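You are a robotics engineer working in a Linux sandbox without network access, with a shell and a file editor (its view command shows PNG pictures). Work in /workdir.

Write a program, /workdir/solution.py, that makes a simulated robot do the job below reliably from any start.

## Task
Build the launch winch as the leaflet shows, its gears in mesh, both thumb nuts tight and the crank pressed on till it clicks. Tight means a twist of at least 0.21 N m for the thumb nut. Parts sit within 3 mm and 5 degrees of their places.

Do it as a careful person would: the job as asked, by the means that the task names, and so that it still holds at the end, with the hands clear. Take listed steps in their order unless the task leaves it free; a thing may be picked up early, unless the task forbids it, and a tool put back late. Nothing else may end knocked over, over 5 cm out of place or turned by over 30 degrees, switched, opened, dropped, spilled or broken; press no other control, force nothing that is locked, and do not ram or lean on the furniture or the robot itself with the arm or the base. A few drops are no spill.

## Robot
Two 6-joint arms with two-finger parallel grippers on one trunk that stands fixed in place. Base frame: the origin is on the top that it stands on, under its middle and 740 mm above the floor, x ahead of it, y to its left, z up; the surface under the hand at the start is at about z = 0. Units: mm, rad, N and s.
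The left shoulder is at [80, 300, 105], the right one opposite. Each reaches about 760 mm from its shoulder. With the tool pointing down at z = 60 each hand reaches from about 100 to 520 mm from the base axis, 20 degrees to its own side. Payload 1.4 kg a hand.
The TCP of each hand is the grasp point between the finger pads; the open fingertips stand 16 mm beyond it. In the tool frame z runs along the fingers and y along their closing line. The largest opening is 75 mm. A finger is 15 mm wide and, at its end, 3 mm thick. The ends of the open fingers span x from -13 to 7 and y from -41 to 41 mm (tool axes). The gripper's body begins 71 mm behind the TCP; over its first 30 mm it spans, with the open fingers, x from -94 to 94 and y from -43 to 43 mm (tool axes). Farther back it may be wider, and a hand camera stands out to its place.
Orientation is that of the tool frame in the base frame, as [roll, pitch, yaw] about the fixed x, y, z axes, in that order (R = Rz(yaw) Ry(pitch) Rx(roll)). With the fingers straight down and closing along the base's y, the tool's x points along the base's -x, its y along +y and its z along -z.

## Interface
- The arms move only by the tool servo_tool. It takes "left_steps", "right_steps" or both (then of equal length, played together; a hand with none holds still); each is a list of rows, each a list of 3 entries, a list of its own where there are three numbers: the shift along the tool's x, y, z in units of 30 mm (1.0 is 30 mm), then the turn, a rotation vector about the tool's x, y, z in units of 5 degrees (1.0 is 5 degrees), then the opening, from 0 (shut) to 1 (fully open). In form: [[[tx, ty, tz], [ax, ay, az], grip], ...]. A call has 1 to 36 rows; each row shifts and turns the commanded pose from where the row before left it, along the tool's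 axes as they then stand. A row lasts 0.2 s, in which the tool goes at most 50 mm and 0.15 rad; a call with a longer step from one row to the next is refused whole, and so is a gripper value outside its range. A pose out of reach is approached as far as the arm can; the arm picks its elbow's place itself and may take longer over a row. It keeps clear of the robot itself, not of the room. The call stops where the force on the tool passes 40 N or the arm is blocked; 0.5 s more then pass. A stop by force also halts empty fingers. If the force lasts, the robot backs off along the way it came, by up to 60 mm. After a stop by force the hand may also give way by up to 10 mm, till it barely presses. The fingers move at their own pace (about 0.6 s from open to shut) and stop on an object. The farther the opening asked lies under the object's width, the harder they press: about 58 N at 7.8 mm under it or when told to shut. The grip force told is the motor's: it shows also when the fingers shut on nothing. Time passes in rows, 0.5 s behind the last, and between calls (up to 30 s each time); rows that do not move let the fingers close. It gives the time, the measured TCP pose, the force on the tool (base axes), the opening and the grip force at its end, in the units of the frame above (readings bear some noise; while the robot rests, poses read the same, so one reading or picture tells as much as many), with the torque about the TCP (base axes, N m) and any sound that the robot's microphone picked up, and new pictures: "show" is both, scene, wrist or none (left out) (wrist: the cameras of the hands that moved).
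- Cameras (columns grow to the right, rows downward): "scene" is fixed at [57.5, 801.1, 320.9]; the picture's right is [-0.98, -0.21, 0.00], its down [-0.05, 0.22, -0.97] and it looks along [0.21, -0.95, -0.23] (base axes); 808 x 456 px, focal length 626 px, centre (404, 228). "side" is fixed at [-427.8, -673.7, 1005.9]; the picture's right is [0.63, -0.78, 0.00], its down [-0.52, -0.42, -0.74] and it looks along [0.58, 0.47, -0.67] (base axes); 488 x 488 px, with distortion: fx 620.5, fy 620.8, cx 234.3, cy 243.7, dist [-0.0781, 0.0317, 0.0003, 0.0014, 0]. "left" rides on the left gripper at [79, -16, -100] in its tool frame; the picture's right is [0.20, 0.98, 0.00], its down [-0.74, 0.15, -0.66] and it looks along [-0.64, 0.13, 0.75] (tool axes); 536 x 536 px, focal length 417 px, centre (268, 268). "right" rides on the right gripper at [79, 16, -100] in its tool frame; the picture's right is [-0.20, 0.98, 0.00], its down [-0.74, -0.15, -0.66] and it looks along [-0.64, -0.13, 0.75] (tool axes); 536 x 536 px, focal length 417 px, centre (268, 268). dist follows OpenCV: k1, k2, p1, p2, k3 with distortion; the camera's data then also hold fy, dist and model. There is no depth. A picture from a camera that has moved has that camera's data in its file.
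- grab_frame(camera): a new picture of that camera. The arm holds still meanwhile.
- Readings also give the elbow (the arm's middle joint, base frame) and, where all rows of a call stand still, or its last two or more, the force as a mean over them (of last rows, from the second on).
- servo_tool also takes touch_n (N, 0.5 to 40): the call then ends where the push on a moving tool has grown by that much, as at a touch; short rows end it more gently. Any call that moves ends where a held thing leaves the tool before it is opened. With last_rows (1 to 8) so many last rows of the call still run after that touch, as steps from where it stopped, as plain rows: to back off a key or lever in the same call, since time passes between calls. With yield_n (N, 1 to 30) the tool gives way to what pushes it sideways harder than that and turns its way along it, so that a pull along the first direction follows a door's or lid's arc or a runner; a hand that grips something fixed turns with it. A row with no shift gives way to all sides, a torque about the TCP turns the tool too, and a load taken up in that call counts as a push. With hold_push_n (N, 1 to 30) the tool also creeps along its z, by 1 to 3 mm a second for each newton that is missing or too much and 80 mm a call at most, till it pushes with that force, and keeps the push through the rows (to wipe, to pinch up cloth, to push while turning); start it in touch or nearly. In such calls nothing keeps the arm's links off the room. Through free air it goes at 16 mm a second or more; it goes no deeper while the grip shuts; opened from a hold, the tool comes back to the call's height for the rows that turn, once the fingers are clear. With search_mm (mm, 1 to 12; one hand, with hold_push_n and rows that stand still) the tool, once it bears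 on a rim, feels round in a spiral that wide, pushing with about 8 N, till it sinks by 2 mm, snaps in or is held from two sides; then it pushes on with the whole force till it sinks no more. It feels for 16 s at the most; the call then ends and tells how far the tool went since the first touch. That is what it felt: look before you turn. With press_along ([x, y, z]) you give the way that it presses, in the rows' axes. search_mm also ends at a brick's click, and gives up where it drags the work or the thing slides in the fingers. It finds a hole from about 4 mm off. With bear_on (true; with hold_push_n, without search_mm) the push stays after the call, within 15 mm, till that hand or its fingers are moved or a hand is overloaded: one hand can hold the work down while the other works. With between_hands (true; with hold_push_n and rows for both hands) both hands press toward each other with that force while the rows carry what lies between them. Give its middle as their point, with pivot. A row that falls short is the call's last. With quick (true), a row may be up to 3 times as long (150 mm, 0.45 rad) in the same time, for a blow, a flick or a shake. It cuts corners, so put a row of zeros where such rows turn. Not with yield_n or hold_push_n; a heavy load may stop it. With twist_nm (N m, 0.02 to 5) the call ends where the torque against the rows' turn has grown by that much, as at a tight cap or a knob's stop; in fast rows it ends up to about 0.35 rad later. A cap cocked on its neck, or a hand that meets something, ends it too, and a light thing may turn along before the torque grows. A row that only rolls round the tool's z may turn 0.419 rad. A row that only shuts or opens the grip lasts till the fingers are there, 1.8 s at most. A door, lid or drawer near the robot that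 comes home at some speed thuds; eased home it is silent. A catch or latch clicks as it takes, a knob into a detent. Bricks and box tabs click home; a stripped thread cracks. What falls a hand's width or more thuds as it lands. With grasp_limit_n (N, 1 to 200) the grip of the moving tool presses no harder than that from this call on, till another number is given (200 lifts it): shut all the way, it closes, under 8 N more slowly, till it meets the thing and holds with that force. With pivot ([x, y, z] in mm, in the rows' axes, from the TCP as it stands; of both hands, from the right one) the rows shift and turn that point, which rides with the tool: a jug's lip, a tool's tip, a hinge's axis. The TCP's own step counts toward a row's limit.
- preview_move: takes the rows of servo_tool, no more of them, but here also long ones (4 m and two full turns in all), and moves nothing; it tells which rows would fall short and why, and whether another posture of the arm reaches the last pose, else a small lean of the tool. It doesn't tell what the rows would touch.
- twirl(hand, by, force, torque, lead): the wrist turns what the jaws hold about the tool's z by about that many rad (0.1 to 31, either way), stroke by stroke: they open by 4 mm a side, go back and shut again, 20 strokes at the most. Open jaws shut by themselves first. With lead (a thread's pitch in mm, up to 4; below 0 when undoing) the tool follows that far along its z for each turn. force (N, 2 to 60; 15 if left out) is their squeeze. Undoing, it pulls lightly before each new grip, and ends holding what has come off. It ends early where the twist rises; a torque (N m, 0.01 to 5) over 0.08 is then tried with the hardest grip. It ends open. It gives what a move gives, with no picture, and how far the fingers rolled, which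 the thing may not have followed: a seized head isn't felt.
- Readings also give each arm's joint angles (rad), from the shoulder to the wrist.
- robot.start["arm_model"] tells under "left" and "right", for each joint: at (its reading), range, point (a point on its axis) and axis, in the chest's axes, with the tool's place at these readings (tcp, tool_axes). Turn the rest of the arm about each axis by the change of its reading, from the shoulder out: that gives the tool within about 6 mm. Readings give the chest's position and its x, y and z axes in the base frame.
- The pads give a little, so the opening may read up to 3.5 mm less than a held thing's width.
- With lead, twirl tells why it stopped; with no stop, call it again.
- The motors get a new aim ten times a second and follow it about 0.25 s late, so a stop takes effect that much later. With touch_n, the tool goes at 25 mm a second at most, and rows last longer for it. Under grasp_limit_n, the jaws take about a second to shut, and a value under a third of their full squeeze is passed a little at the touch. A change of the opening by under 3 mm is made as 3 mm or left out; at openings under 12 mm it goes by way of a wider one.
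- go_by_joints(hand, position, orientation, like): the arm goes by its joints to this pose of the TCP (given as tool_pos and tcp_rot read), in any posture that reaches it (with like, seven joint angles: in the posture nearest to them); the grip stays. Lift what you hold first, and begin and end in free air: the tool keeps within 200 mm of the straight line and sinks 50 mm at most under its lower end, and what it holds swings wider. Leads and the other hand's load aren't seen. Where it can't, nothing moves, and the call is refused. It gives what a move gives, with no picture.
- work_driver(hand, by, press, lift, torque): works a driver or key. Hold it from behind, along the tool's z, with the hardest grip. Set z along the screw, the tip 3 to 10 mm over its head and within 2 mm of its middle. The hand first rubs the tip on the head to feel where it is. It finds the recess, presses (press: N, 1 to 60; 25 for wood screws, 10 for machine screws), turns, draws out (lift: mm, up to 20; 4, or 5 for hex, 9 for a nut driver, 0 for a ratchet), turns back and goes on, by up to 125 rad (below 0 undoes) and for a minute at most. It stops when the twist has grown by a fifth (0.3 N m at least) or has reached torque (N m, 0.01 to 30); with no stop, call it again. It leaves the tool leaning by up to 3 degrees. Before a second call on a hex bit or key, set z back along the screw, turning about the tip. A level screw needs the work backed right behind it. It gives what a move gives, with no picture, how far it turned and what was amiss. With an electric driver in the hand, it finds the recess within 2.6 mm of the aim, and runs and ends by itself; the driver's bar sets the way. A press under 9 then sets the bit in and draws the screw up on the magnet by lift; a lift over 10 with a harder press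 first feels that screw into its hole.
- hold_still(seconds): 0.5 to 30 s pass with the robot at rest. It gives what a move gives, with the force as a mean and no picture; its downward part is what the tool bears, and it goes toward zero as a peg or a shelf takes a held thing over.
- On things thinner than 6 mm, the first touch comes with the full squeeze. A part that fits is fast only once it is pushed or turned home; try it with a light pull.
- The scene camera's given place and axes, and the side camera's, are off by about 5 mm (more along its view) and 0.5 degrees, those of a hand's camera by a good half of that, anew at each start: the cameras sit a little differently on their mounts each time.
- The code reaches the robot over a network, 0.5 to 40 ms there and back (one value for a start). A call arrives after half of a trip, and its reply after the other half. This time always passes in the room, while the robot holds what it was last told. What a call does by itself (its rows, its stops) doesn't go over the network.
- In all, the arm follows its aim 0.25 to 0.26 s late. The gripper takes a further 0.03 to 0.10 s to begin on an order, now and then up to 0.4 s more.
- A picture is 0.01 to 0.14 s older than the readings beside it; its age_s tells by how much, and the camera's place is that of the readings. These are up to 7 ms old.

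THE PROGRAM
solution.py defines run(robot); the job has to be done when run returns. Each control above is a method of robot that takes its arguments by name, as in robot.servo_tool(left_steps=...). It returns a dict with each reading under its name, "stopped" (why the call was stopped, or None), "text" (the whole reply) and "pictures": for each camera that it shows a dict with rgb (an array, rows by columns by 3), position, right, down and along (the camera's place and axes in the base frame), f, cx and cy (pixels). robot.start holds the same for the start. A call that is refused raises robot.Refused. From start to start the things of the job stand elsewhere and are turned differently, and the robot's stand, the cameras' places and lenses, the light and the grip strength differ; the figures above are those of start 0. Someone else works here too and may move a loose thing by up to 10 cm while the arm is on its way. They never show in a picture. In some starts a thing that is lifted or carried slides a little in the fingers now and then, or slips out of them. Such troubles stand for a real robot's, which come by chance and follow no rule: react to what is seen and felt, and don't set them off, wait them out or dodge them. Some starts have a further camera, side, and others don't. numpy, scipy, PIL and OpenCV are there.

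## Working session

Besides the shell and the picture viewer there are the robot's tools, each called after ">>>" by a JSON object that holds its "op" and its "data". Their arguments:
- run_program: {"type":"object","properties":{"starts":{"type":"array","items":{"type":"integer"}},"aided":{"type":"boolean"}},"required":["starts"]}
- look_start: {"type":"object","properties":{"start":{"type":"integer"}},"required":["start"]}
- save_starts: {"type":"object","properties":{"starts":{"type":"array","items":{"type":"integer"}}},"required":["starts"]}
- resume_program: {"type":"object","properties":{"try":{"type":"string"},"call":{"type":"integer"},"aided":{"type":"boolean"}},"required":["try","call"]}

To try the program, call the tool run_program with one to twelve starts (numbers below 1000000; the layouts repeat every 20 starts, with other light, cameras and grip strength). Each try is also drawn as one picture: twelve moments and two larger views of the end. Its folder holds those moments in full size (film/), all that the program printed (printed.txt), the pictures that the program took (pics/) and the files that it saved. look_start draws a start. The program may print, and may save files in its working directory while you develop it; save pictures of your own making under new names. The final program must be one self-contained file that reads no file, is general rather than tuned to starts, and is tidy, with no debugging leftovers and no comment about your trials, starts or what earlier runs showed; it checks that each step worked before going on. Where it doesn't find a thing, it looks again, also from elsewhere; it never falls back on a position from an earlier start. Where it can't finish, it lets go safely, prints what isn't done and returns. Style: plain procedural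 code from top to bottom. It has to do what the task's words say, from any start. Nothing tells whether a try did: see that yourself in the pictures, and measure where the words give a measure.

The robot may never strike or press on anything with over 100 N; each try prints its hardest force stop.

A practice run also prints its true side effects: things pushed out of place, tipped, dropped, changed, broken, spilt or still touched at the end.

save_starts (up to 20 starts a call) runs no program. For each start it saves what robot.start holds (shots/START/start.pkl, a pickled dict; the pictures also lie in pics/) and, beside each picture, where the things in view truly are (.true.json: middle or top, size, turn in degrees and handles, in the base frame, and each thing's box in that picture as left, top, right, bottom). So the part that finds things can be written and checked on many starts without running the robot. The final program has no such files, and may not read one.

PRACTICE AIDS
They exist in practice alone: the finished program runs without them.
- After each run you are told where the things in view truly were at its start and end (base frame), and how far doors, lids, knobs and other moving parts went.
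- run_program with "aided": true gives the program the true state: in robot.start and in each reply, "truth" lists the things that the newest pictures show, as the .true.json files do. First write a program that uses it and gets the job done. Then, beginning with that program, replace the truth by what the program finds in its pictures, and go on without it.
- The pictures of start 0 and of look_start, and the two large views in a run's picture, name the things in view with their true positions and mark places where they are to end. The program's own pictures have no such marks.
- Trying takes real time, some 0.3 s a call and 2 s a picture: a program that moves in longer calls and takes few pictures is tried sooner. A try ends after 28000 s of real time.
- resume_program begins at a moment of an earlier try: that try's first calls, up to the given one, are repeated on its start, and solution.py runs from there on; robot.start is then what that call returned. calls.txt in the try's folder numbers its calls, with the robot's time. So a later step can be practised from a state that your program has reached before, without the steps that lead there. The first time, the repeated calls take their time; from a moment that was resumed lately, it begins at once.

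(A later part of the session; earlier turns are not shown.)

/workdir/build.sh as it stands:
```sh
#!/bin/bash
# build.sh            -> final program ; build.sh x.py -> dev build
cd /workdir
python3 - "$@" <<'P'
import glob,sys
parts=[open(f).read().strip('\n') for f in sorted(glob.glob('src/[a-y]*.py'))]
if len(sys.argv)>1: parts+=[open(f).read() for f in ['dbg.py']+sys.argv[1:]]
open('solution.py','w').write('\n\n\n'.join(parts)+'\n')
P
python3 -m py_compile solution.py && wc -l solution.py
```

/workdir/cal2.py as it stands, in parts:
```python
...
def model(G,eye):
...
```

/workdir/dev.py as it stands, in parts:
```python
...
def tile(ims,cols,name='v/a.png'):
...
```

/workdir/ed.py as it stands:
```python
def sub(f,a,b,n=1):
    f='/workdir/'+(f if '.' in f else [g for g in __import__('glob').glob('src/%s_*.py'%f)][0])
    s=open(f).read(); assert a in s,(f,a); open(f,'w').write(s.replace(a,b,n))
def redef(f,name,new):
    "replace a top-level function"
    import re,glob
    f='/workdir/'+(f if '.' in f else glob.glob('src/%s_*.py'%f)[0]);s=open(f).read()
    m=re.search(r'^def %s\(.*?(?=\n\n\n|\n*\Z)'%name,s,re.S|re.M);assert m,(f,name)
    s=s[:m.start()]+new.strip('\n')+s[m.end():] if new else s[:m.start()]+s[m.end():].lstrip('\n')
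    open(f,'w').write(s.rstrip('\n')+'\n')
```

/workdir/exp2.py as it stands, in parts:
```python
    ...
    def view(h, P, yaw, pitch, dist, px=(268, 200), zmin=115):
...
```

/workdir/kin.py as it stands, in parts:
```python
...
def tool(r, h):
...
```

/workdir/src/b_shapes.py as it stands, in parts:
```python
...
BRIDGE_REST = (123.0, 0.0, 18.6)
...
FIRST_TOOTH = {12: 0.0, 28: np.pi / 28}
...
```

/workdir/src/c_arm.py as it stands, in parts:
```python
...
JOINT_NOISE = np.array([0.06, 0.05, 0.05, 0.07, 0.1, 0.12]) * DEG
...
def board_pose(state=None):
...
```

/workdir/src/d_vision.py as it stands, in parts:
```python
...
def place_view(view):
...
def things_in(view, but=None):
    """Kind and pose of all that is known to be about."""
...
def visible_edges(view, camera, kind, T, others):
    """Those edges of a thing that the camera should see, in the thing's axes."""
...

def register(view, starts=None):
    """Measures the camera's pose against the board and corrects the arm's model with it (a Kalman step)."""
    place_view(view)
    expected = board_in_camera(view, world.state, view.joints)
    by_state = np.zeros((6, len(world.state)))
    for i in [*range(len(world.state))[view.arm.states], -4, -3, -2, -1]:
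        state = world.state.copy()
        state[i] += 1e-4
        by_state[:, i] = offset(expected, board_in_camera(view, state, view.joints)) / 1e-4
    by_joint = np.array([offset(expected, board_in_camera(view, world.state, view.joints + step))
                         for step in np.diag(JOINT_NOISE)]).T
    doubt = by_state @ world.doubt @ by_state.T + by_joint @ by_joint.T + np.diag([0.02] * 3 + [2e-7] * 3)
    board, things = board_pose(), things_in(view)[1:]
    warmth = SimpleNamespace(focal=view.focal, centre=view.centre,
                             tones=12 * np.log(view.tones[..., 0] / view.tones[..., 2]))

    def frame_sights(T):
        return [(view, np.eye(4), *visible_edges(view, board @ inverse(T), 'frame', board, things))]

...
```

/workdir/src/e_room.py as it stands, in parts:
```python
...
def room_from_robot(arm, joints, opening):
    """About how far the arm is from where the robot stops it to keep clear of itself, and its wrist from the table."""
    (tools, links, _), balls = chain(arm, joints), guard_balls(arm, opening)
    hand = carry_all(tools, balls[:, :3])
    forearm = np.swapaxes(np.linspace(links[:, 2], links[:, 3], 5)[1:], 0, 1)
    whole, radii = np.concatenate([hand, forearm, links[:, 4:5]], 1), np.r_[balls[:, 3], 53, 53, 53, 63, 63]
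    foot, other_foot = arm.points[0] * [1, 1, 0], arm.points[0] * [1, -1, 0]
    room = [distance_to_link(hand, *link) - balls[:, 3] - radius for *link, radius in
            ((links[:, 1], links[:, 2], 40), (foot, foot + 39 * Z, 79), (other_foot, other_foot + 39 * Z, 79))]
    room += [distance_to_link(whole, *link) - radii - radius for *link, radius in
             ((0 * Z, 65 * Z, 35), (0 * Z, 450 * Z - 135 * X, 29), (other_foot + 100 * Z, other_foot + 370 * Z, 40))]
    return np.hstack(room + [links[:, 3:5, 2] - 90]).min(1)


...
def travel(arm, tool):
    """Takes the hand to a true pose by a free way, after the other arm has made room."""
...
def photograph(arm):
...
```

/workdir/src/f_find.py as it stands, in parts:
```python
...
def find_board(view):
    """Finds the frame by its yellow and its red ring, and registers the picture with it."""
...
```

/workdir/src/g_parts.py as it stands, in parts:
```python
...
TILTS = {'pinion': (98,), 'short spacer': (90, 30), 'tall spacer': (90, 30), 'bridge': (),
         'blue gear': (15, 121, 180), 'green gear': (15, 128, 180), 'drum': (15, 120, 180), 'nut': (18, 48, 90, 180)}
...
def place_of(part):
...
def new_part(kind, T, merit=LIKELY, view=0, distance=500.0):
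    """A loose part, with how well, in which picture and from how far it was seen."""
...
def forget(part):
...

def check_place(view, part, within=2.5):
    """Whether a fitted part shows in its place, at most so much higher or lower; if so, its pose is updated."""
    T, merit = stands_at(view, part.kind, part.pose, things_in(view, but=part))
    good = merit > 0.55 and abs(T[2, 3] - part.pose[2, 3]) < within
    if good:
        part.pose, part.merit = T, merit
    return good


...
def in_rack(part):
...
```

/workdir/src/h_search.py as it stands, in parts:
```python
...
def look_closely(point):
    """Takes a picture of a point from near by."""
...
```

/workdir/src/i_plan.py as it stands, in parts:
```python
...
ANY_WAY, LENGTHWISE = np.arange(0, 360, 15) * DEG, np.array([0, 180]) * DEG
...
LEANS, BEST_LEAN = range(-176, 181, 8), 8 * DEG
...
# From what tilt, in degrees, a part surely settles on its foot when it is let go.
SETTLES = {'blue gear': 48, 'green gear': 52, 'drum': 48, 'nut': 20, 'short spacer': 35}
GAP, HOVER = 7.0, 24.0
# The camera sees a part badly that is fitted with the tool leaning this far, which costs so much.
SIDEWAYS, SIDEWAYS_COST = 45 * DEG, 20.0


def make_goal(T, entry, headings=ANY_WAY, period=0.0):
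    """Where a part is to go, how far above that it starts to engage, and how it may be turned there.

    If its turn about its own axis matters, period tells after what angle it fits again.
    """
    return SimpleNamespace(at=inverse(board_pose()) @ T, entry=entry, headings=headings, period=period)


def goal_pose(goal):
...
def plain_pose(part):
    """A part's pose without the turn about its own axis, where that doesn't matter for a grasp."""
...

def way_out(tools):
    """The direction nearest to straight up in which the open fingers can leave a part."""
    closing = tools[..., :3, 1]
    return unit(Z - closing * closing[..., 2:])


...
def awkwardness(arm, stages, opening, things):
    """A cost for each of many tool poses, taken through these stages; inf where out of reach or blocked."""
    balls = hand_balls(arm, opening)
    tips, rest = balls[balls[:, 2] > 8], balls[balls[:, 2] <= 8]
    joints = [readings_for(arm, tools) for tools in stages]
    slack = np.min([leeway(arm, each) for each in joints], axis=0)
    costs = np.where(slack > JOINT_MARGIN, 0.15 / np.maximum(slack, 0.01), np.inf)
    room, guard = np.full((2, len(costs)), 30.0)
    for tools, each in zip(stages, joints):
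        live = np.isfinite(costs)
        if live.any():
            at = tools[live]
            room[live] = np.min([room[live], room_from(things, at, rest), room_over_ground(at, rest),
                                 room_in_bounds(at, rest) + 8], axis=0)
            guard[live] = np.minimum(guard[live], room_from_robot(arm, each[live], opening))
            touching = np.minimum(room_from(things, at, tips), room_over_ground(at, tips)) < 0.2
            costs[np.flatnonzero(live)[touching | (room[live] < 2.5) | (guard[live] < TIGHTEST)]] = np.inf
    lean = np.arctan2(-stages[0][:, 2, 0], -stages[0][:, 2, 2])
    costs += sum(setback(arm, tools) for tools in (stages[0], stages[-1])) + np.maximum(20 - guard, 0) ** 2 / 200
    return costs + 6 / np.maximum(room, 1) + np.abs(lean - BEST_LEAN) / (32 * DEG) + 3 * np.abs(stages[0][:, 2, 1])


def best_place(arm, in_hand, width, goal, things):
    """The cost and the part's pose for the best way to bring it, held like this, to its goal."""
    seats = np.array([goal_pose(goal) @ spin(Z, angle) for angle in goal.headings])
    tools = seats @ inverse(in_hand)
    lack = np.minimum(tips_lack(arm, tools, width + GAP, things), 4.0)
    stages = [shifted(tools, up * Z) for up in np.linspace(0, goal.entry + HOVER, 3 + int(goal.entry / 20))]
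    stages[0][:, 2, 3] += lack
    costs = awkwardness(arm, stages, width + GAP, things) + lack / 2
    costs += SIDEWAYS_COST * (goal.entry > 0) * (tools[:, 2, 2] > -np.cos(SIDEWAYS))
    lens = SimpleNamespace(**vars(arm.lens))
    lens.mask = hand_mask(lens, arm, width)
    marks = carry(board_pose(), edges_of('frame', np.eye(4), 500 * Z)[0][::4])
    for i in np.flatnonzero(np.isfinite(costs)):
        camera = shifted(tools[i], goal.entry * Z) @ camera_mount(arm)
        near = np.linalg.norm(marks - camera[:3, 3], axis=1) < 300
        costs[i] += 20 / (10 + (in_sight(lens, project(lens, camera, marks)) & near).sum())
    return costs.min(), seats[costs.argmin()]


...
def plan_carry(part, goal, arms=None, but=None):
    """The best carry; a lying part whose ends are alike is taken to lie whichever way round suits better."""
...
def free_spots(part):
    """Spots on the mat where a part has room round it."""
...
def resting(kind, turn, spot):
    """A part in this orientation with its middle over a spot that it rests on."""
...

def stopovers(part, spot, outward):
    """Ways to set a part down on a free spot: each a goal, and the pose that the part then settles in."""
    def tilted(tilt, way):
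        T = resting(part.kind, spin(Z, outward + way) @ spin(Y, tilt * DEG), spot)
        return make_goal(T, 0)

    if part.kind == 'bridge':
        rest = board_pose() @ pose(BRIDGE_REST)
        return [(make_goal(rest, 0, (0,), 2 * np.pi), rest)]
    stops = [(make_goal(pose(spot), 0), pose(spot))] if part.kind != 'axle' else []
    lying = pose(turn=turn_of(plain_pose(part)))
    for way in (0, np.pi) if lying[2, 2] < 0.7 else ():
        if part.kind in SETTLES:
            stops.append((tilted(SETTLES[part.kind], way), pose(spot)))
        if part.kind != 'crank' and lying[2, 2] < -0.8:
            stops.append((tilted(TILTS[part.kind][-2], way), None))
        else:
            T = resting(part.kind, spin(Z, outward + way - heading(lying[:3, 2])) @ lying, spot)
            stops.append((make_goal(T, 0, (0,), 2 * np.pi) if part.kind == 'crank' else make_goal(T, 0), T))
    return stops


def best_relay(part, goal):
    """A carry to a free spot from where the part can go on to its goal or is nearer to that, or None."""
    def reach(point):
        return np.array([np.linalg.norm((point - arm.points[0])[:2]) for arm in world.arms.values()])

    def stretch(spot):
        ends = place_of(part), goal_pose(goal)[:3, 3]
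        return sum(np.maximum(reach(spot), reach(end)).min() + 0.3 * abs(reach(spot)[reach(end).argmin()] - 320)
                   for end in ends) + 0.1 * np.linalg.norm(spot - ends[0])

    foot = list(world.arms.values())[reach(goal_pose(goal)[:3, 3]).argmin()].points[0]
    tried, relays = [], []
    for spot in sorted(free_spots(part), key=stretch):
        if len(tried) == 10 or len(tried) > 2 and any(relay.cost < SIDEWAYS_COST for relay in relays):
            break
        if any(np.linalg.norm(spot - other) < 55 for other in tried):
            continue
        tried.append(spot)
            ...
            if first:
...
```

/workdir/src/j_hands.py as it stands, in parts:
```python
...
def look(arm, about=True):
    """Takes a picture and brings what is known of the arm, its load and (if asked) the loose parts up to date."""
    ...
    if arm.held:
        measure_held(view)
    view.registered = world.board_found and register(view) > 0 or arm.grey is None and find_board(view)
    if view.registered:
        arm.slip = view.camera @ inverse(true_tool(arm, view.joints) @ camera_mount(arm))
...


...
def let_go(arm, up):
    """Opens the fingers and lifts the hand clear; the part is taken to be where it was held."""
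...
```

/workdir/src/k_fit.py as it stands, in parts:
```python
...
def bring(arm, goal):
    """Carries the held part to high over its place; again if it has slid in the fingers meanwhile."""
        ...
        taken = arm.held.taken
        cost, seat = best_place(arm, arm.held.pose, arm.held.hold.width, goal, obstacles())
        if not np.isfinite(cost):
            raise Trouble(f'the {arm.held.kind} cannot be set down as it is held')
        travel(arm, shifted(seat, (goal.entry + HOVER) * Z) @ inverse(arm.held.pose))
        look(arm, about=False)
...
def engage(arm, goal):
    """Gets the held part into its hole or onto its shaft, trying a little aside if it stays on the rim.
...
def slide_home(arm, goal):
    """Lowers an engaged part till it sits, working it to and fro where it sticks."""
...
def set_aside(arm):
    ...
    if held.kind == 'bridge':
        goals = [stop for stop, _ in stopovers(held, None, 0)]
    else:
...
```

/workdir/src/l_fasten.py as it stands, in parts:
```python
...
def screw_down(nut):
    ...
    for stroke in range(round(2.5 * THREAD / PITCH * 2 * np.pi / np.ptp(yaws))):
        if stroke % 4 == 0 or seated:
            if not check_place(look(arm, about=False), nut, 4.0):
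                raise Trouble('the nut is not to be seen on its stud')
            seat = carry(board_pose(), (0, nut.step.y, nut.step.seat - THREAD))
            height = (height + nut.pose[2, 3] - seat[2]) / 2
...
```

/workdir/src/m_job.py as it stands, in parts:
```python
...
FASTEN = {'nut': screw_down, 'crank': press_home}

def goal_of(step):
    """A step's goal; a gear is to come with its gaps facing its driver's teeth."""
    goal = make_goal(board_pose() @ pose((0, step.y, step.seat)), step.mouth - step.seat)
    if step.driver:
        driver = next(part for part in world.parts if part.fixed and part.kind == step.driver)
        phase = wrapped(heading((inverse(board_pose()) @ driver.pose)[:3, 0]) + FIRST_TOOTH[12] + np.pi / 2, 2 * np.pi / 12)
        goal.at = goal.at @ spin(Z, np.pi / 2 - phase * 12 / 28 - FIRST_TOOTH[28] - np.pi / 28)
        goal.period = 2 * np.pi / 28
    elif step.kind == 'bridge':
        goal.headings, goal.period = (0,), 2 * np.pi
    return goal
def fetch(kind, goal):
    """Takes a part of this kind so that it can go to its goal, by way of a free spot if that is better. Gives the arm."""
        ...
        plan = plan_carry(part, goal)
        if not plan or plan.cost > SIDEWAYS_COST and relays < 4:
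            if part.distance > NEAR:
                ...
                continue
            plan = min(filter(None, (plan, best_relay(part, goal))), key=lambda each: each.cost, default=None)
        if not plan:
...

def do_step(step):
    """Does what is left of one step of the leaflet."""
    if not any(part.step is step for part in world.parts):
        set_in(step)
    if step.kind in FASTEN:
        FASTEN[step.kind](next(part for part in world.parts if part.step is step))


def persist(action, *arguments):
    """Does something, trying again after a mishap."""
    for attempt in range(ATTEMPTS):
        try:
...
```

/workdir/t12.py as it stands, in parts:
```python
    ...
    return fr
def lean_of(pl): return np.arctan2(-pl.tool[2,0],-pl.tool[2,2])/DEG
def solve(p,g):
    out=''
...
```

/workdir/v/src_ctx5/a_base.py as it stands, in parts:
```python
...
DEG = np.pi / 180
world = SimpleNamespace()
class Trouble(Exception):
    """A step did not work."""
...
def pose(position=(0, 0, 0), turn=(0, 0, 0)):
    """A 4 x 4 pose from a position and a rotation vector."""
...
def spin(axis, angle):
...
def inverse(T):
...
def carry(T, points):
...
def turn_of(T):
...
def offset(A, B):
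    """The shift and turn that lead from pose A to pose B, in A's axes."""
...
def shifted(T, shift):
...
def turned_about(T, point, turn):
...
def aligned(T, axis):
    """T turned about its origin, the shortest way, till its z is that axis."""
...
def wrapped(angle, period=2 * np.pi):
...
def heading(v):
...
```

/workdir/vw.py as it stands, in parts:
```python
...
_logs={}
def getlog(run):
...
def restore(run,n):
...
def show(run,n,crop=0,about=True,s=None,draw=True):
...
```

```bash
cd /workdir && export OMP_NUM_THREADS=1; python3 - <<'E'
from ed import *
sub('i','''# The camera sees a part badly that is fitted with the tool leaning this far, which costs so much.
SIDEWAYS, SIDEWAYS_COST = 45 * DEG, 20.0
''','''# Beyond these leans the camera shows badly where a part is that is being fitted, which costs so much.
CLEAR_LEANS, UNCLEAR = (-27 * DEG, 46 * DEG), 20.0
''')
sub('i',"'nut': 20, 'short spacer': 35}","'nut': 20, 'short spacer': 35, 'tall spacer': 14, 'crank': 10}")
redef('i','make_goal','''
def make_goal(T, entry, headings=ANY_WAY, period=0.0, swings=(0,)):
    """Where a part is to go, how far above that it starts to engage, and how it may be turned there.

    headings are turns about its own axis, swings about the upright. If its heading matters,
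    period tells after what angle it fits again.
    """
    turns = [inverse(T) @ turned_about(T, T[:3, 3], swing * Z) @ spin(Z, angle) for swing in swings for angle in headings]
    return SimpleNamespace(at=inverse(board_pose()) @ T, entry=entry, turns=np.array(turns), period=period)
''')
sub('i','''def way_out(tools):''','''def lean_of(tools):
    return np.arctan2(-tools[..., 2, 0], -tools[..., 2, 2])


def way_out(tools):''')
sub('i','''    lean = np.arctan2(-stages[0][:, 2, 0], -stages[0][:, 2, 2])
''','')
sub('i','np.abs(lean - BEST_LEAN) / (32','np.abs(lean_of(stages[0]) - BEST_LEAN) / (32')
sub('i','''    seats = np.array([goal_pose(goal) @ spin(Z, angle) for angle in goal.headings])
    tools = seats @ inverse(in_hand)
''','''    tools = goal_pose(goal) @ goal.turns @ inverse(in_hand)
    tools = tools[(np.abs(tools[:, 2, 1]) < 0.35) & (tools[:, 2, 2] < (0 if goal.entry else -0.55))]
    if not len(tools):
        return np.inf, None
''')
sub('i',"    costs += SIDEWAYS_COST * (goal.entry > 0) * (tools[:, 2, 2] > -np.cos(SIDEWAYS))\n",
"    costs += UNCLEAR * (goal.entry > 0) * ((lean_of(tools) < CLEAR_LEANS[0]) | (lean_of(tools) > CLEAR_LEANS[1]))\n")
sub('i',"    for i in np.flatnonzero(np.isfinite(costs)):\n        camera","    for i in np.flatnonzero(costs < costs.min() + 2):\n        camera")
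sub('i',"return costs.min(), seats[costs.argmin()]","return costs.min(), tools[costs.argmin()]")
sub('i','''"""The cost and the part's pose for the best way to bring it, held like this, to its goal."""''','''"""The cost and the tool's pose for the best way to bring a part, held like this, to its goal."""''')
sub('k',"cost, seat = best_place(","cost, tool = best_place(")
sub('k',"travel(arm, shifted(seat, (goal.entry + HOVER) * Z) @ inverse(arm.held.pose))","travel(arm, shifted(tool, (goal.entry + HOVER) * Z))")
redef('m','goal_of','''
def goal_of(step):
    """A step's goal; a gear is to come with its gaps facing its driver's teeth."""
    seat, entry = board_pose() @ pose((0, step.y, step.seat)), step.mouth - step.seat
    if step.driver:
        driver = next(part for part in world.parts if part.fixed and part.kind == step.driver)
        phase = wrapped(heading((inverse(board_pose()) @ driver.pose)[:3, 0]) + FIRST_TOOTH[12] + np.pi / 2, 2 * np.pi / 12)
        return make_goal(seat @ spin(Z, np.pi / 2 - phase * 12 / 28 - FIRST_TOOTH[28] - np.pi / 28), entry, period=2 * np.pi / 28)
    return make_goal(seat, entry, (0,), 2 * np.pi) if step.kind == 'bridge' else make_goal(seat, entry)
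''')
redef('i','stopovers','''
def bridge_rest():
    return make_goal(board_pose() @ pose(BRIDGE_REST), 0, (0,), 2 * np.pi)


def standing_stops(kind, spot):
    """Goals for standing a part on a spot: upright, or so little tilted that it settles."""
    stops = [make_goal(pose(spot), 0)]
    if kind in SETTLES:
        headings = np.array([-105, -90, -75, 75, 90, 105]) * DEG if kind == 'crank' else ANY_WAY
        stops.append(make_goal(resting(kind, spin(Y, SETTLES[kind] * DEG), spot), 0, headings, swings=ANY_WAY[::2]))
    return stops


def lying_stops(part, spot, outward):
    """Goals for laying a part on a spot so that it points another way, or for rolling it off its head."""
    turn = pose(turn=turn_of(plain_pose(part)))
    if turn[2, 2] < -0.8 and part.kind != 'crank':
        return [make_goal(resting(part.kind, spin(Y, TILTS[part.kind][-2] * DEG), spot), 0, swings=ANY_WAY[::2])]
    return [make_goal(resting(part.kind, spin(Z, outward + way - heading(turn[:3, 2])) @ turn, spot), 0,
                      (0,) if part.kind == 'crank' else ANY_WAY) for way in (0, np.pi)]


def cheapest(plans):
    return min(filter(None, plans), key=lambda plan: plan.cost, default=None)
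''')
redef('i','best_relay','''
def relay_spots(part, goal):
    """Free spots that are handy between a part and its goal, well apart, the handiest first."""
    def reach(point):
        return np.array([np.linalg.norm((point - arm.points[0])[:2]) for arm in world.arms.values()])

    def stretch(spot):
        ends = place_of(part), goal_pose(goal)[:3, 3]
        return sum(np.maximum(reach(spot), reach(end)).min() + 0.3 * abs(reach(spot)[reach(end).argmin()] - 320)
                   for end in ends) + 0.1 * np.linalg.norm(spot - ends[0])

    spots = []
    for spot in sorted(free_spots(part), key=stretch):
        if len(spots) < 8 and all(np.linalg.norm(spot - other) > 55 for other in spots):
            spots.append(spot)
    return spots


def best_relay(part, goal):
    """A carry to a free spot from where the part can go on to its goal or is nearer to that; or None."""
    def via(first, onward, otherwise):
        first.cost = first.cost / 2 + (onward.cost if onward else otherwise)
        return first

    if part.kind == 'bridge':
        return plan_carry(part, bridge_rest())
    spots, relays = relay_spots(part, goal), []
    for rank, spot in enumerate(spots if part.kind != 'axle' else ()):
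        first = cheapest(plan_carry(part, stop) for stop in standing_stops(part.kind, spot))
        if first:
            relays.append(via(first, plan_carry(new_part(part.kind, pose(spot)), goal, but=part), 60 + rank))
        if rank > 0 and any(relay.cost < UNCLEAR for relay in relays):
            return cheapest(relays)
    for rank, spot in enumerate(spots if part.pose[2, 2] < 0.7 else ()):
        foot = min((arm.points[0] for arm in world.arms.values()), key=lambda point: np.linalg.norm(point - spot))
        for stop in lying_stops(part, spot, heading(spot - foot)):
            first, there = plan_carry(part, stop), new_part(part.kind, goal_pose(stop))
            onward = [goal] if part.kind == 'axle' else standing_stops(part.kind, spot)
            if first:
                relays.append(via(first, cheapest(plan_carry(there, each, but=part) for each in onward), 70 + rank))
        if rank > 0 and any(relay.cost < 50 for relay in relays):
            break
    return cheapest(relays)
''')
sub('m',"plan.cost > SIDEWAYS_COST","plan.cost > UNCLEAR")
sub('m',"plan = min(filter(None, (plan, best_relay(part, goal))), key=lambda each: each.cost, default=None)","plan = cheapest((plan, best_relay(part, goal)))")
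sub('k',"goals = [stop for stop, _ in stopovers(held, None, 0)]","goals = [bridge_rest()]")
sub('k',"spot), 0)\n                 for share","spot), 0, (0,), swings=ANY_WAY)\n                 for share")
sub('e',"links[:, 3:5, 2] - 90]","2 * (links[:, 3:5, 2] - 96)]")
sub('t12.py',"SIDEWAYS_COST","UNCLEAR")
sub('t12.py',"def lean_of(pl): return np.arctan2(-pl.tool[2,0],-pl.tool[2,2])/DEG\n","")
sub('t12.py',"lean_of(pl)","lean_of(pl.tool)/DEG",9)
E
sed -n '/^def plan_carry/,/^def free_spots/p' src/i_plan.py | head -3; time python3 t12.py | cut -c1-200
```

```text
def plan_carry(part, goal, arms=None, but=None):
    """The best carry; a lying part whose ends are alike is taken to lie whichever way round suits better."""
    plan = best_carry(part, goal, arms, but)
0 [285.0, -60.0] 13s tall ? | crank l34/6>t10>l8/2.4
1 [285.0, -160.0] 59s crank r14/11>t90>r-26/6>t10>r8/2.2
2 [285.0, -160.0] 16s crank l34/5>t10>r8/2.3
3 [285.0, -160.0] 49s crank l24/8>t90>l34/5>t10>r8/2.3
4 [285.0, -60.0] 45s crank l8/9>t90>l34/5>t10>l8/2.4
5 [285.0, -60.0] 13s crank r42/6>t10>l8/2.4
6 [285.0, 140.0] 44s crank l8/9>t90>l34/6>t10>l8/2.1
7 [285.0, -260.0] 45s crank r16/9>t90>r26/6>t10>r8/2.2
8 [285.0, -160.0] 15s crank r34/5>t10>r8/2.2
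9 [285.0, -160.0] 16s green? | crank l34/5>t10>r8/2.3
10 [235. -60.] 55s crank l8/8>t90>r-26/5>t10>l8/2.2
11 [285.0, -10.0] 16s crank l34/5>t10>l8/2.2
12 [285.0, -60.0] 47s crank l16/8>t90>l34/5>t10>l8/2.4
13 [285.0, -160.0] 47s crank r8/8>t90>r34/5>t10>r8/2.3
14 [285.0, -160.0] 48s crank r8/8>t90>r34/5>t10>r8/2.2
15 [285.0, -60.0] 9s crank l16/2.6
16 [285.0, -10.0] 43s crank l16/8>t90>l34/5>t10>l8/2.2
17 [ 235. -160.] 16s crank l34/5>t10>r8/2.3
18 [285.0, -10.0] 46s crank r8/8>t90>r34/6>t10>r16/2.6
19 [235.0, -110.0] 19s short r8/5.1 | crank l34/6>t10>r8/2.4
real	5m39.424s
user	10m48.628s
sys	0m0.302s
```

```bash
cd /workdir && ./tr 017_start22 95 150 125 | grep -v " look .* held\|glide\|feel 4 9"| cut -c1-118 | awk 'NR<24'; echo; ./tr 017_start39 30 36 125;  ./tr 017_start39 170 183 125 | grep -v "set_in\|do_step"
```

```text
#95 look r pic 38 reg tool [-64.3 247.5 109.3 | 6.9 -0.0 yaw -178.5]
#95 plan axle [-60.0 250.1 8.5 | 0.3 -0.0 yaw -0.0] right cost 1.3 lean 8
#101 opening 0 F[0. -0.7 -0.9] w8.6
#105 HEARD heard: thud stopped in row 15 (right hand): the held thing l
#105 ! follow the arm was stopped: stopped in row 15 (right hand): the held thing left the tool; the commanded pose is
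#105 ! bring the arm was stopped: stopped in row 15 (right hand): the held thing left the tool; the commanded pose is 
#105 ! set_in the arm was stopped: stopped in row 15 (right hand): the held thing left the tool; the commanded pose is
#105 ! do_step the arm was stopped: stopped in row 15 (right hand): the held thing left the tool; the commanded pose i
#106 opening 7.0 F[0.7 0.9 0.2] w6.1
#107 follow r [-15.6 30.8 209.6 | 11.3 9.8 yaw 116.5] miss 2.6 F[1.1 -0.3 0.6] w74.9
#108 look r pic 40 reg tool [-13.1 29.4 209.4 | 11.6 9.4 yaw 116.3]
#109 follow r [31.0 -46.9 209.6 | 14.0 5.3 yaw 96.5] miss 1.4 F[-0.4 0.6 0.6] w74.9
#110 look r pic 41 reg tool [30.5 -45.6 209.6 | 14.0 5.2 yaw 96.5]
#111 follow r [67.4 102.6 174.6 | 11.3 9.8 yaw -34.5] miss 5.6 F[-0.7 -0.2 -0.7] w74.9
#112 look r pic 42 reg tool [62.1 100.4 174.8 | 10.3 10.0 yaw -35.4]
#113 follow r [-32.5 183.3 174.6 | 7.2 13.1 yaw -14.5] miss 3.6 F[0.2 1.2 0.9] w74.9
#114 look r pic 43 reg tool [-31.5 181.5 171.2 | 7.2 12.7 yaw -14.4]
#116 follow r [33.6 -225.0 209.6 | 14.2 -4.8 yaw 56.4] miss 4.9 F[1.3 0. 0.5] w74.9
#117 look r pic 44 reg tool [38.9 -225.0 210.5 | 15.3 -4.7 yaw 57.5]
#118 follow r [-171.2 116.6 209.6 | 2.3 14.8 yaw 156.5] miss 8.8 F[-0.2 0.3 0.5] w74.9
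#119 look r pic 45 reg tool [-171.4 124.1 214.2 | 2.0 15.9 yaw 156.0]
#120 follow r [-48.0 -328.7 184.6 | 7.8 -9.0 yaw 131.0] miss 6.3 F[-1.2 1.3 -0.8] w74.9
#121 follow l [-136.7 18.1 139.6 | 3.7 -19.6 yaw 137.7] miss 3.0 F[-0.8 1.9 -1.2] w74.9

#30 follow l [112.6 178.5 175.0 | 11.6 -9.4 yaw 105.0] miss 3.1 F[-0.6 0.6 -1.6] w75.0
#31 look l pic 16 reg tool [111.7 176.3 176.7 | 11.2 -9.6 yaw 103.6]
#32 follow l [156.8 415.9 145.0 | 0.0 0.0 yaw 75.8] miss 2.8 F[1.4 0.2 0.5] w75.0
#33 look l pic 17 reg tool [156.7 412.7 142.4 | -0.2 -0.4 yaw 76.7]
#33 bridge 0.96 [123.3 0.0 18.5 | 0.0 0.0 yaw -0.1]
#33 drum 0.89 [14.9 -181.1 7.5 | 0.0 0.0 yaw -3.2]
#33 crank 0.92 [119.9 160.9 20.5 | -46.1 43.7 yaw -134.3]
#33 nut 0.88 [-21.9 165.0 8.5 | 0.0 -0.0 yaw -0.1]
#33 green gear 0.92 [72.9 269.8 7.7 | -0.1 -0.1 yaw 10.2]
#33 axle 0.92 [-60.1 178.2 8.7 | 0.4 0.1 yaw 0.0]
#33 axle 0.98 [-60.1 214.6 9.0 | 0.5 -0.1 yaw 0.4]
#33 tall spacer 0.96 [-52.1 -221.3 8.3 | 0.0 -0.0 yaw 0.3]
#33 pinion 0.79 [-164.2 237.7 -1.5 | 0.1 0.0 yaw -2.8]
#33 axle 0.92 [-60.0 250.1 8.6 | 0.5 0.6 yaw -0.2]
#33 short spacer 0.98 [-69.5 -179.1 8.4 | 0.0 -0.0 yaw 0.4]
#33 nut 0.79 [8.0 -298.0 8.6 | 0.0 0.0 yaw -0.5]
#33 short spacer 0.64 [75.0 -349.2 4.3 | -0.2 -30.0 yaw -90.0]
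#33 === STEP axle 17.0
#33 plan axle [-60.1 214.6 9.0 | 0.5 -0.1 yaw 0.4] left cost 2.0 lean 16
#34 follow l [-59.4 215.9 105.8 | -0.3 -15.9 yaw 90.8] miss 5.4 F[1.5 -1. 0.4] w40.0
#35 look l pic 18 NOREG tool [-63.4 219.0 106.7 | -0.5 -15.7 yaw 89.9]
#35 ! pick_up the axle is not where it was
#35 ! set_in the axle is not where it was
#35 ! do_step the axle is not where it was
#170 opening 22.8 F[-0.7 -1. 0.2] w22.6
#171 glide err [-0.18 -0.18 -0.64] 0.1deg F[0.4 -0.2 -1.6] w22.6
#172 look r pic 68 reg tool [-0.4 56.6 96.0 | -0.7 16.3 yaw -87.3]
#172 check pinion True 0.92 [-0.1 56.4 13.6 | -0.1 -0.5 yaw 60.5]
#172 === STEP short spacer -23.0
#172 plan short spacer [-69.5 -179.1 8.4 | 0.0 -0.0 yaw 0.4] right cost 5.4 lean -0
#173 follow r [-69.5 -179.1 66.2 | -0.0 0.0 yaw 150.6] miss 3.8 F[0.6 0.3 -0.3] w47.6
#174 look r pic 69 NOREG tool [-71.2 -177.8 68.4 | -0.2 0.5 yaw 150.9]
#174 ! pick_up the short spacer is not where it was
#178 plan short spacer [75.0 -349.2 4.3 | -0.2 -30.0 yaw -90.0] right cost 4.8 lean 18
#179 follow r [74.6 -348.8 60.7 | 0.6 -18.0 yaw 90.3] miss 4.8 F[-1. 0.3 0. ] w47.6
#180 look r pic 70 NOREG tool [70.9 -347.2 61.4 | 0.3 -17.6 yaw 90.9]
#180 ! pick_up the short spacer is not where it was
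```

```bash
cd /workdir && export OMP_NUM_THREADS=1; ./tr 017_start22 121 175 125 | grep " plan\|relay\|  ! \|opening\|1\.5 \|check"| cut -c1-118 | awk 'NR<14'; python3 - <<'E'
from vw import *
ims=[show('017_start39',n) for n in (35,174)]
tile(ims,2)
E
```

```text
#122 plan axle [21.5 27.0 25.2 | 0.0 0.0 yaw 0.9] right cost 2.0 lean 8
#125 plan axle [21.3 27.6 25.2 | -0.0 0.0 yaw 1.1] right cost 1.2 lean 8
#130 opening 0 F[0.4 -0.4 0.9] w9.0
#142 feel 1.5 6 err [0.5 0.68 -0.2 ] 0.1deg [0.4 -62.8 19.4 | -0.2 -0.2 yaw 14.4] F[-0.2 -0.2 0.2] w8.6
#144 feel 1.5 7 err [-0.01 0.09 1.69] 0.1deg [1.0 -62.6 11.3 | -0.7 -0.3 yaw 14.4] F[-0.4 0.1 5.5] w8.6
#147 opening 17.0 F[0.5 0.1 -0.5] w16.6
#149 check axle True 0.98 [0.0 -63.0 12.4 | 0.4 0.2 yaw 14.6]
#149 plan pinion [-106.2 241.2 9.1 | 0.0 0.0 yaw 5.3] right cost 1.0 lean 8
#151 plan pinion [-105.6 240.8 8.4 | 0.1 0.1 yaw 5.3] right cost 1.0 lean 8
#157 opening 0 F[-0.7 -1.4 0.4] w14.7
#172 look r pic 63 reg held 0.86 [1.5 58.4 28.4 | -0.1 -0.1 yaw -29.1]
#174 look r pic 64 reg held 0.86 [1.5 58.4 28.5 | -0.2 -0.1 yaw -29.1]
35 False [('bridge', np.float64(0.96), '[123.3 0.0 18.5 | 0.0 0.0 yaw -0.1]'), ('crank', np.float64(0.92), '[119.9 160.9 20.5 | -46.1 43.7 yaw -134.3]'), ('nut', np.float64(0.86), '[-22.5 161.9 13.6 | 0.1 0.3 yaw -0.4]'), ('short spacer', np.float64(0.71), '[-54.7 91.4 17.6 | 61.6 -28.4 yaw 149.8]')]
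174 False [('drum', np.float64(0.74), '[14.7 -181.8 7.0 | 0.2 -0.0 yaw -2.0]'), ('tall spacer', np.float64(0.89), '[-53.1 -222.0 8.2 | -0.3 -0.1 yaw 0.2]')]
```

View /workdir/v/a.png

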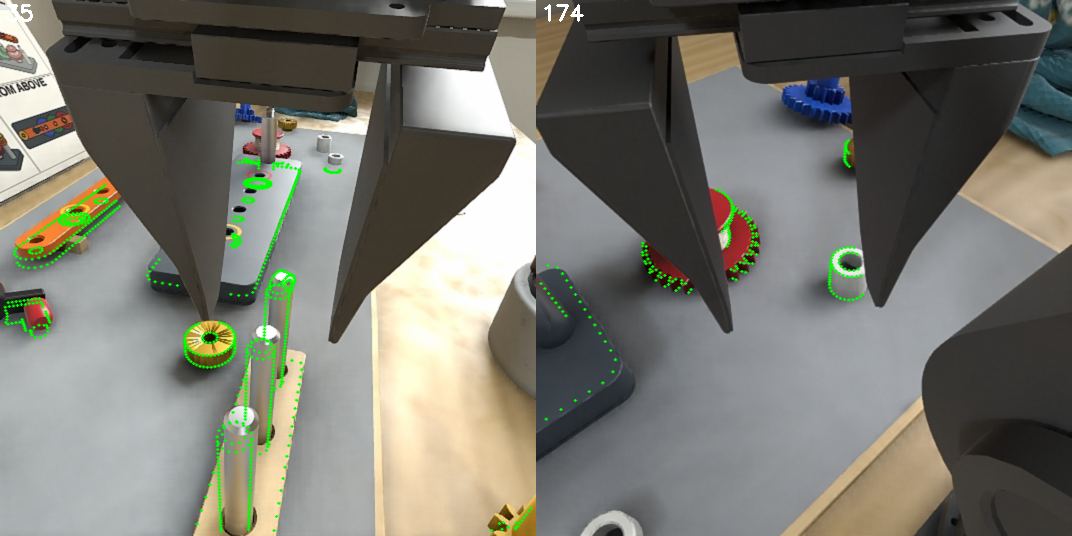

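```bash
cd /workdir && export OMP_NUM_THREADS=1; python3 - <<'E'
from ed import *
sub('d','''def register(view, starts=None):
    """Measures the camera's pose against the board and corrects the arm's model with it (a Kalman step)."""''',
'''def register(view, starts=None, play=1.0):
    """Measures the camera's pose against the board and corrects the arm's model with it (a Kalman step).

    play tells how many times more than usual the joints may be off the model.
    """''')
sub('d',"for step in np.diag(JOINT_NOISE)]","for step in np.diag(play * JOINT_NOISE)]")
sub('j',"""    view.registered = world.board_found and register(view) > 0 or arm.grey is None and find_board(view)
""","""    view.registered = (world.board_found and (register(view) > 0 or register(view, play=7) > 0)
                       or arm.grey is None and find_board(view))
""")
E
cat > t31.py <<'E'
from vw import *
import vw
def one(run):
    out=[];N=0
    for e in getlog(run)[1]:
        if not e['snap']: continue
        arm,_=restore(run,e['n'])
        if not world.board_found or arm.grey is None: continue
        v=photograph(arm);N+=1
        if register(v): continue
        place_view(v);n=len(visible_edges(v,v.camera,'frame',board_pose(),things_in(v)[1:])[0]);c=v.camera.copy()
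        f=register(v,play=7);d=offset(c,v.camera)
        if f or n>60: out.append('%d:n%d f%.2f d%.1f/%.1f'%(e['n'],n,f,np.linalg.norm(d[:3]),np.linalg.norm(d[3:])/DEG))
    vw._logs.clear()
    return run,N,out
if __name__=='__main__':
    from multiprocessing import Pool
    for r in Pool(2).imap(one,sys.argv[1:]): print(r[0],r[1],' | '.join(r[2]))
E
time python3 t31.py 017_start39 017_start22 017_start33 015_start10 015_start14 015_start17 015_start3 015_start5
```

```text
017_start39 345 35:n226 f0.88 d3.9/0.7
017_start22 216 
017_start33 226 
015_start10 48 
015_start14 128 
015_start17 123 167:n162 f0.95 d1.8/0.7
015_start3 56 
015_start5 155 
real	1m14.278s
user	2m6.785s
sys	0m5.319s
```

```bash
cd /workdir && export OMP_NUM_THREADS=1; for r in 22 33 39; do grep "check nut" runs/017_start$r/trace.txt | sed 's/ |.*//; s/check nut//; s/  */ /g' | tr '\n' ';' | cut -c1-900; echo; done; grep -B1 "check nut False" runs/017_start3*/trace.txt | cut -c1-150
```

```text
#470 True 0.82 [0.2 105.1 88.3;#475 True 0.70 [0.2 105.0 88.3;#495 True 0.63 [0.2 104.7 86.1;#515 True 0.71 [0.4 104.7 84.2;#536 True 0.67 [0.8 104.7 83.1;#556 True 0.77 [0.9 104.6 81.7;#593 True 0.71 [0.1 -104.9 88.4;#598 True 0.70 [-0.1 -105.2 88.1;#617 True 0.69 [-0.2 -105.3 87.2;#637 True 0.66 [-0.0 -105.2 85.9;#658 True 0.69 [0.2 -105.1 85.4;#678 True 0.79 [0.5 -105.1 84.3;#699 True 0.79 [0.6 -105.2 83.2;#719 True 0.76 [0.6 -105.2 82.0;#724 True 0.76 [0.7 -105.2 81.9;

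#435 True 0.77 [0.4 105.0 88.6;#440 True 0.67 [0.2 104.9 88.2;#459 True 0.63 [-0.0 105.1 86.9;#480 True 0.71 [-0.3 105.0 85.7;#500 True 0.64 [-0.4 105.2 84.7;#521 True 0.71 [-0.5 105.0 83.5;#542 True 0.73 [-0.5 104.9 82.7;#562 True 0.71 [-0.7 104.9 81.1;#567 True 0.72 [-0.5 105.0 81.3;#619 True 0.71 [0.2 -105.1 88.2;#624 False 0.71 [0.2 -105.1 88.2;#630 True 0.70 [0.0 -105.0 87.9;#650 True 0.70 [0.0 -104.9 86.5;#671 True 0.67 [0.1 -104.9 84.5;#692 True 0.70 [0.2 -105.0 82.3;#714 True 0.69 [0.1 -105.0 80.4;

#444 True 0.80 [0.0 105.2 88.6;#449 True 0.65 [0.1 104.8 88.1;#469 True 0.59 [0.3 104.7 86.3;#491 True 0.65 [0.2 105.0 84.7;#511 True 0.59 [0.3 104.9 82.2;#532 True 0.67 [0.4 104.9 81.0;#628 True 0.76 [-0.2 -105.1 89.0;#633 False 0.76 [-0.2 -105.1 89.0;#639 True 0.72 [-0.3 -105.5 88.5;#659 True 0.78 [-0.6 -105.4 87.4;#679 True 0.81 [-0.7 -105.4 85.5;#699 True 0.84 [-0.6 -105.5 83.4;#714 True 0.90 [-0.6 -105.9 81.6;

runs/017_start33/trace.txt-#624 look r pic 189 reg slip [ 0.07  0.2  -0.12] tool [0.5 -104.5 107.8 | -0.0 0.0 yaw -89.2] 0.9s
runs/017_start33/trace.txt:#624 check nut False 0.71 [0.2 -105.1 88.2 | 0.8 0.5 yaw 76.7]
--
runs/017_start39/trace.txt-#633 look r pic 209 reg slip [-0.43  0.41 -0.14] tool [0.7 -104.9 107.5 | 0.0 -0.0 yaw -74.0] 0.9s
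runs/017_start39/trace.txt:#633 check nut False 0.76 [-0.2 -105.1 89.0 | 0.5 -0.7 yaw -14.6]
```

```bash
cd /workdir && export OMP_NUM_THREADS=1; python3 - <<'E'
from ed import *
sub('l','''        if stroke % 4 == 0 or seated:
            if not check_place(look(arm, about=False), nut, 4.0):
                raise Trouble('the nut is not to be seen on its stud')
            seat''','''        if (stroke % 4 == 0 or seated) and check_place(look(arm, about=False), nut):
            seat''')
sub('g','''def check_place(view, part, within=2.5):
    """Whether a fitted part shows in its place, at most so much higher or lower; if so, its pose is updated."""''',
'''def check_place(view, part):
    """Whether a fitted part shows in its place; if so, its pose is updated."""''')
sub('g',"abs(T[2, 3] - part.pose[2, 3]) < within","abs(T[2, 3] - part.pose[2, 3]) < (4.0 if part.kind in ('nut', 'crank') else 2.5)")
redef('m','set_in','''
def confirm(part, view=None):
    """Makes sure that a fitted part is in its place, by this picture or by some closer ones."""
    if not (view and check_place(view, part)) and not any(check_place(look_closely(place_of(part)), part) for _ in range(3)):
        forget(part)
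        world.missed = place_of(part)
        raise Trouble(f'the {part.kind} has not stayed in its place')


def set_in(step):
    """Fetches a step's part, fits it, and sees that it stays there."""
    goal = goal_of(step)
    arm = fetch(step.kind, goal)
    bring(arm, goal)
    engage(arm, goal)
    slide_home(arm, goal)
    part = let_go(arm, 24 + goal.entry / 4)
    part.pose = aligned(part.pose, Z)
    part.pose[:3, 3] = carry(board_pose(), (0, step.y, step.seat))
    part.fixed, part.step = True, step
    world.axle_lost &= sum(part.kind == 'axle' and (part.fixed or in_rack(part)) for part in world.parts) < 3
    confirm(part, look(arm, about=False))
    return part
''')
redef('m','do_step','''
def do_step(step):
    """Does what is left of one step of the leaflet."""
    part = next((part for part in world.parts if part.step is step), None)
    if part:
        confirm(part)
    else:
        part = set_in(step)
    if step.kind in FASTEN:
        FASTEN[step.kind](part)
''')
E
sed -n '/^def let_go/,$p' src/j_hands.py | tail -4; ./build.sh x3.py; cp -r src v/src_ctx6a
```

```text
    arm.held = None
    world.parts.append(part)
    glide(arm, moved_out(tool_now(arm), up), 8)
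    return part
2505 solution.py
```

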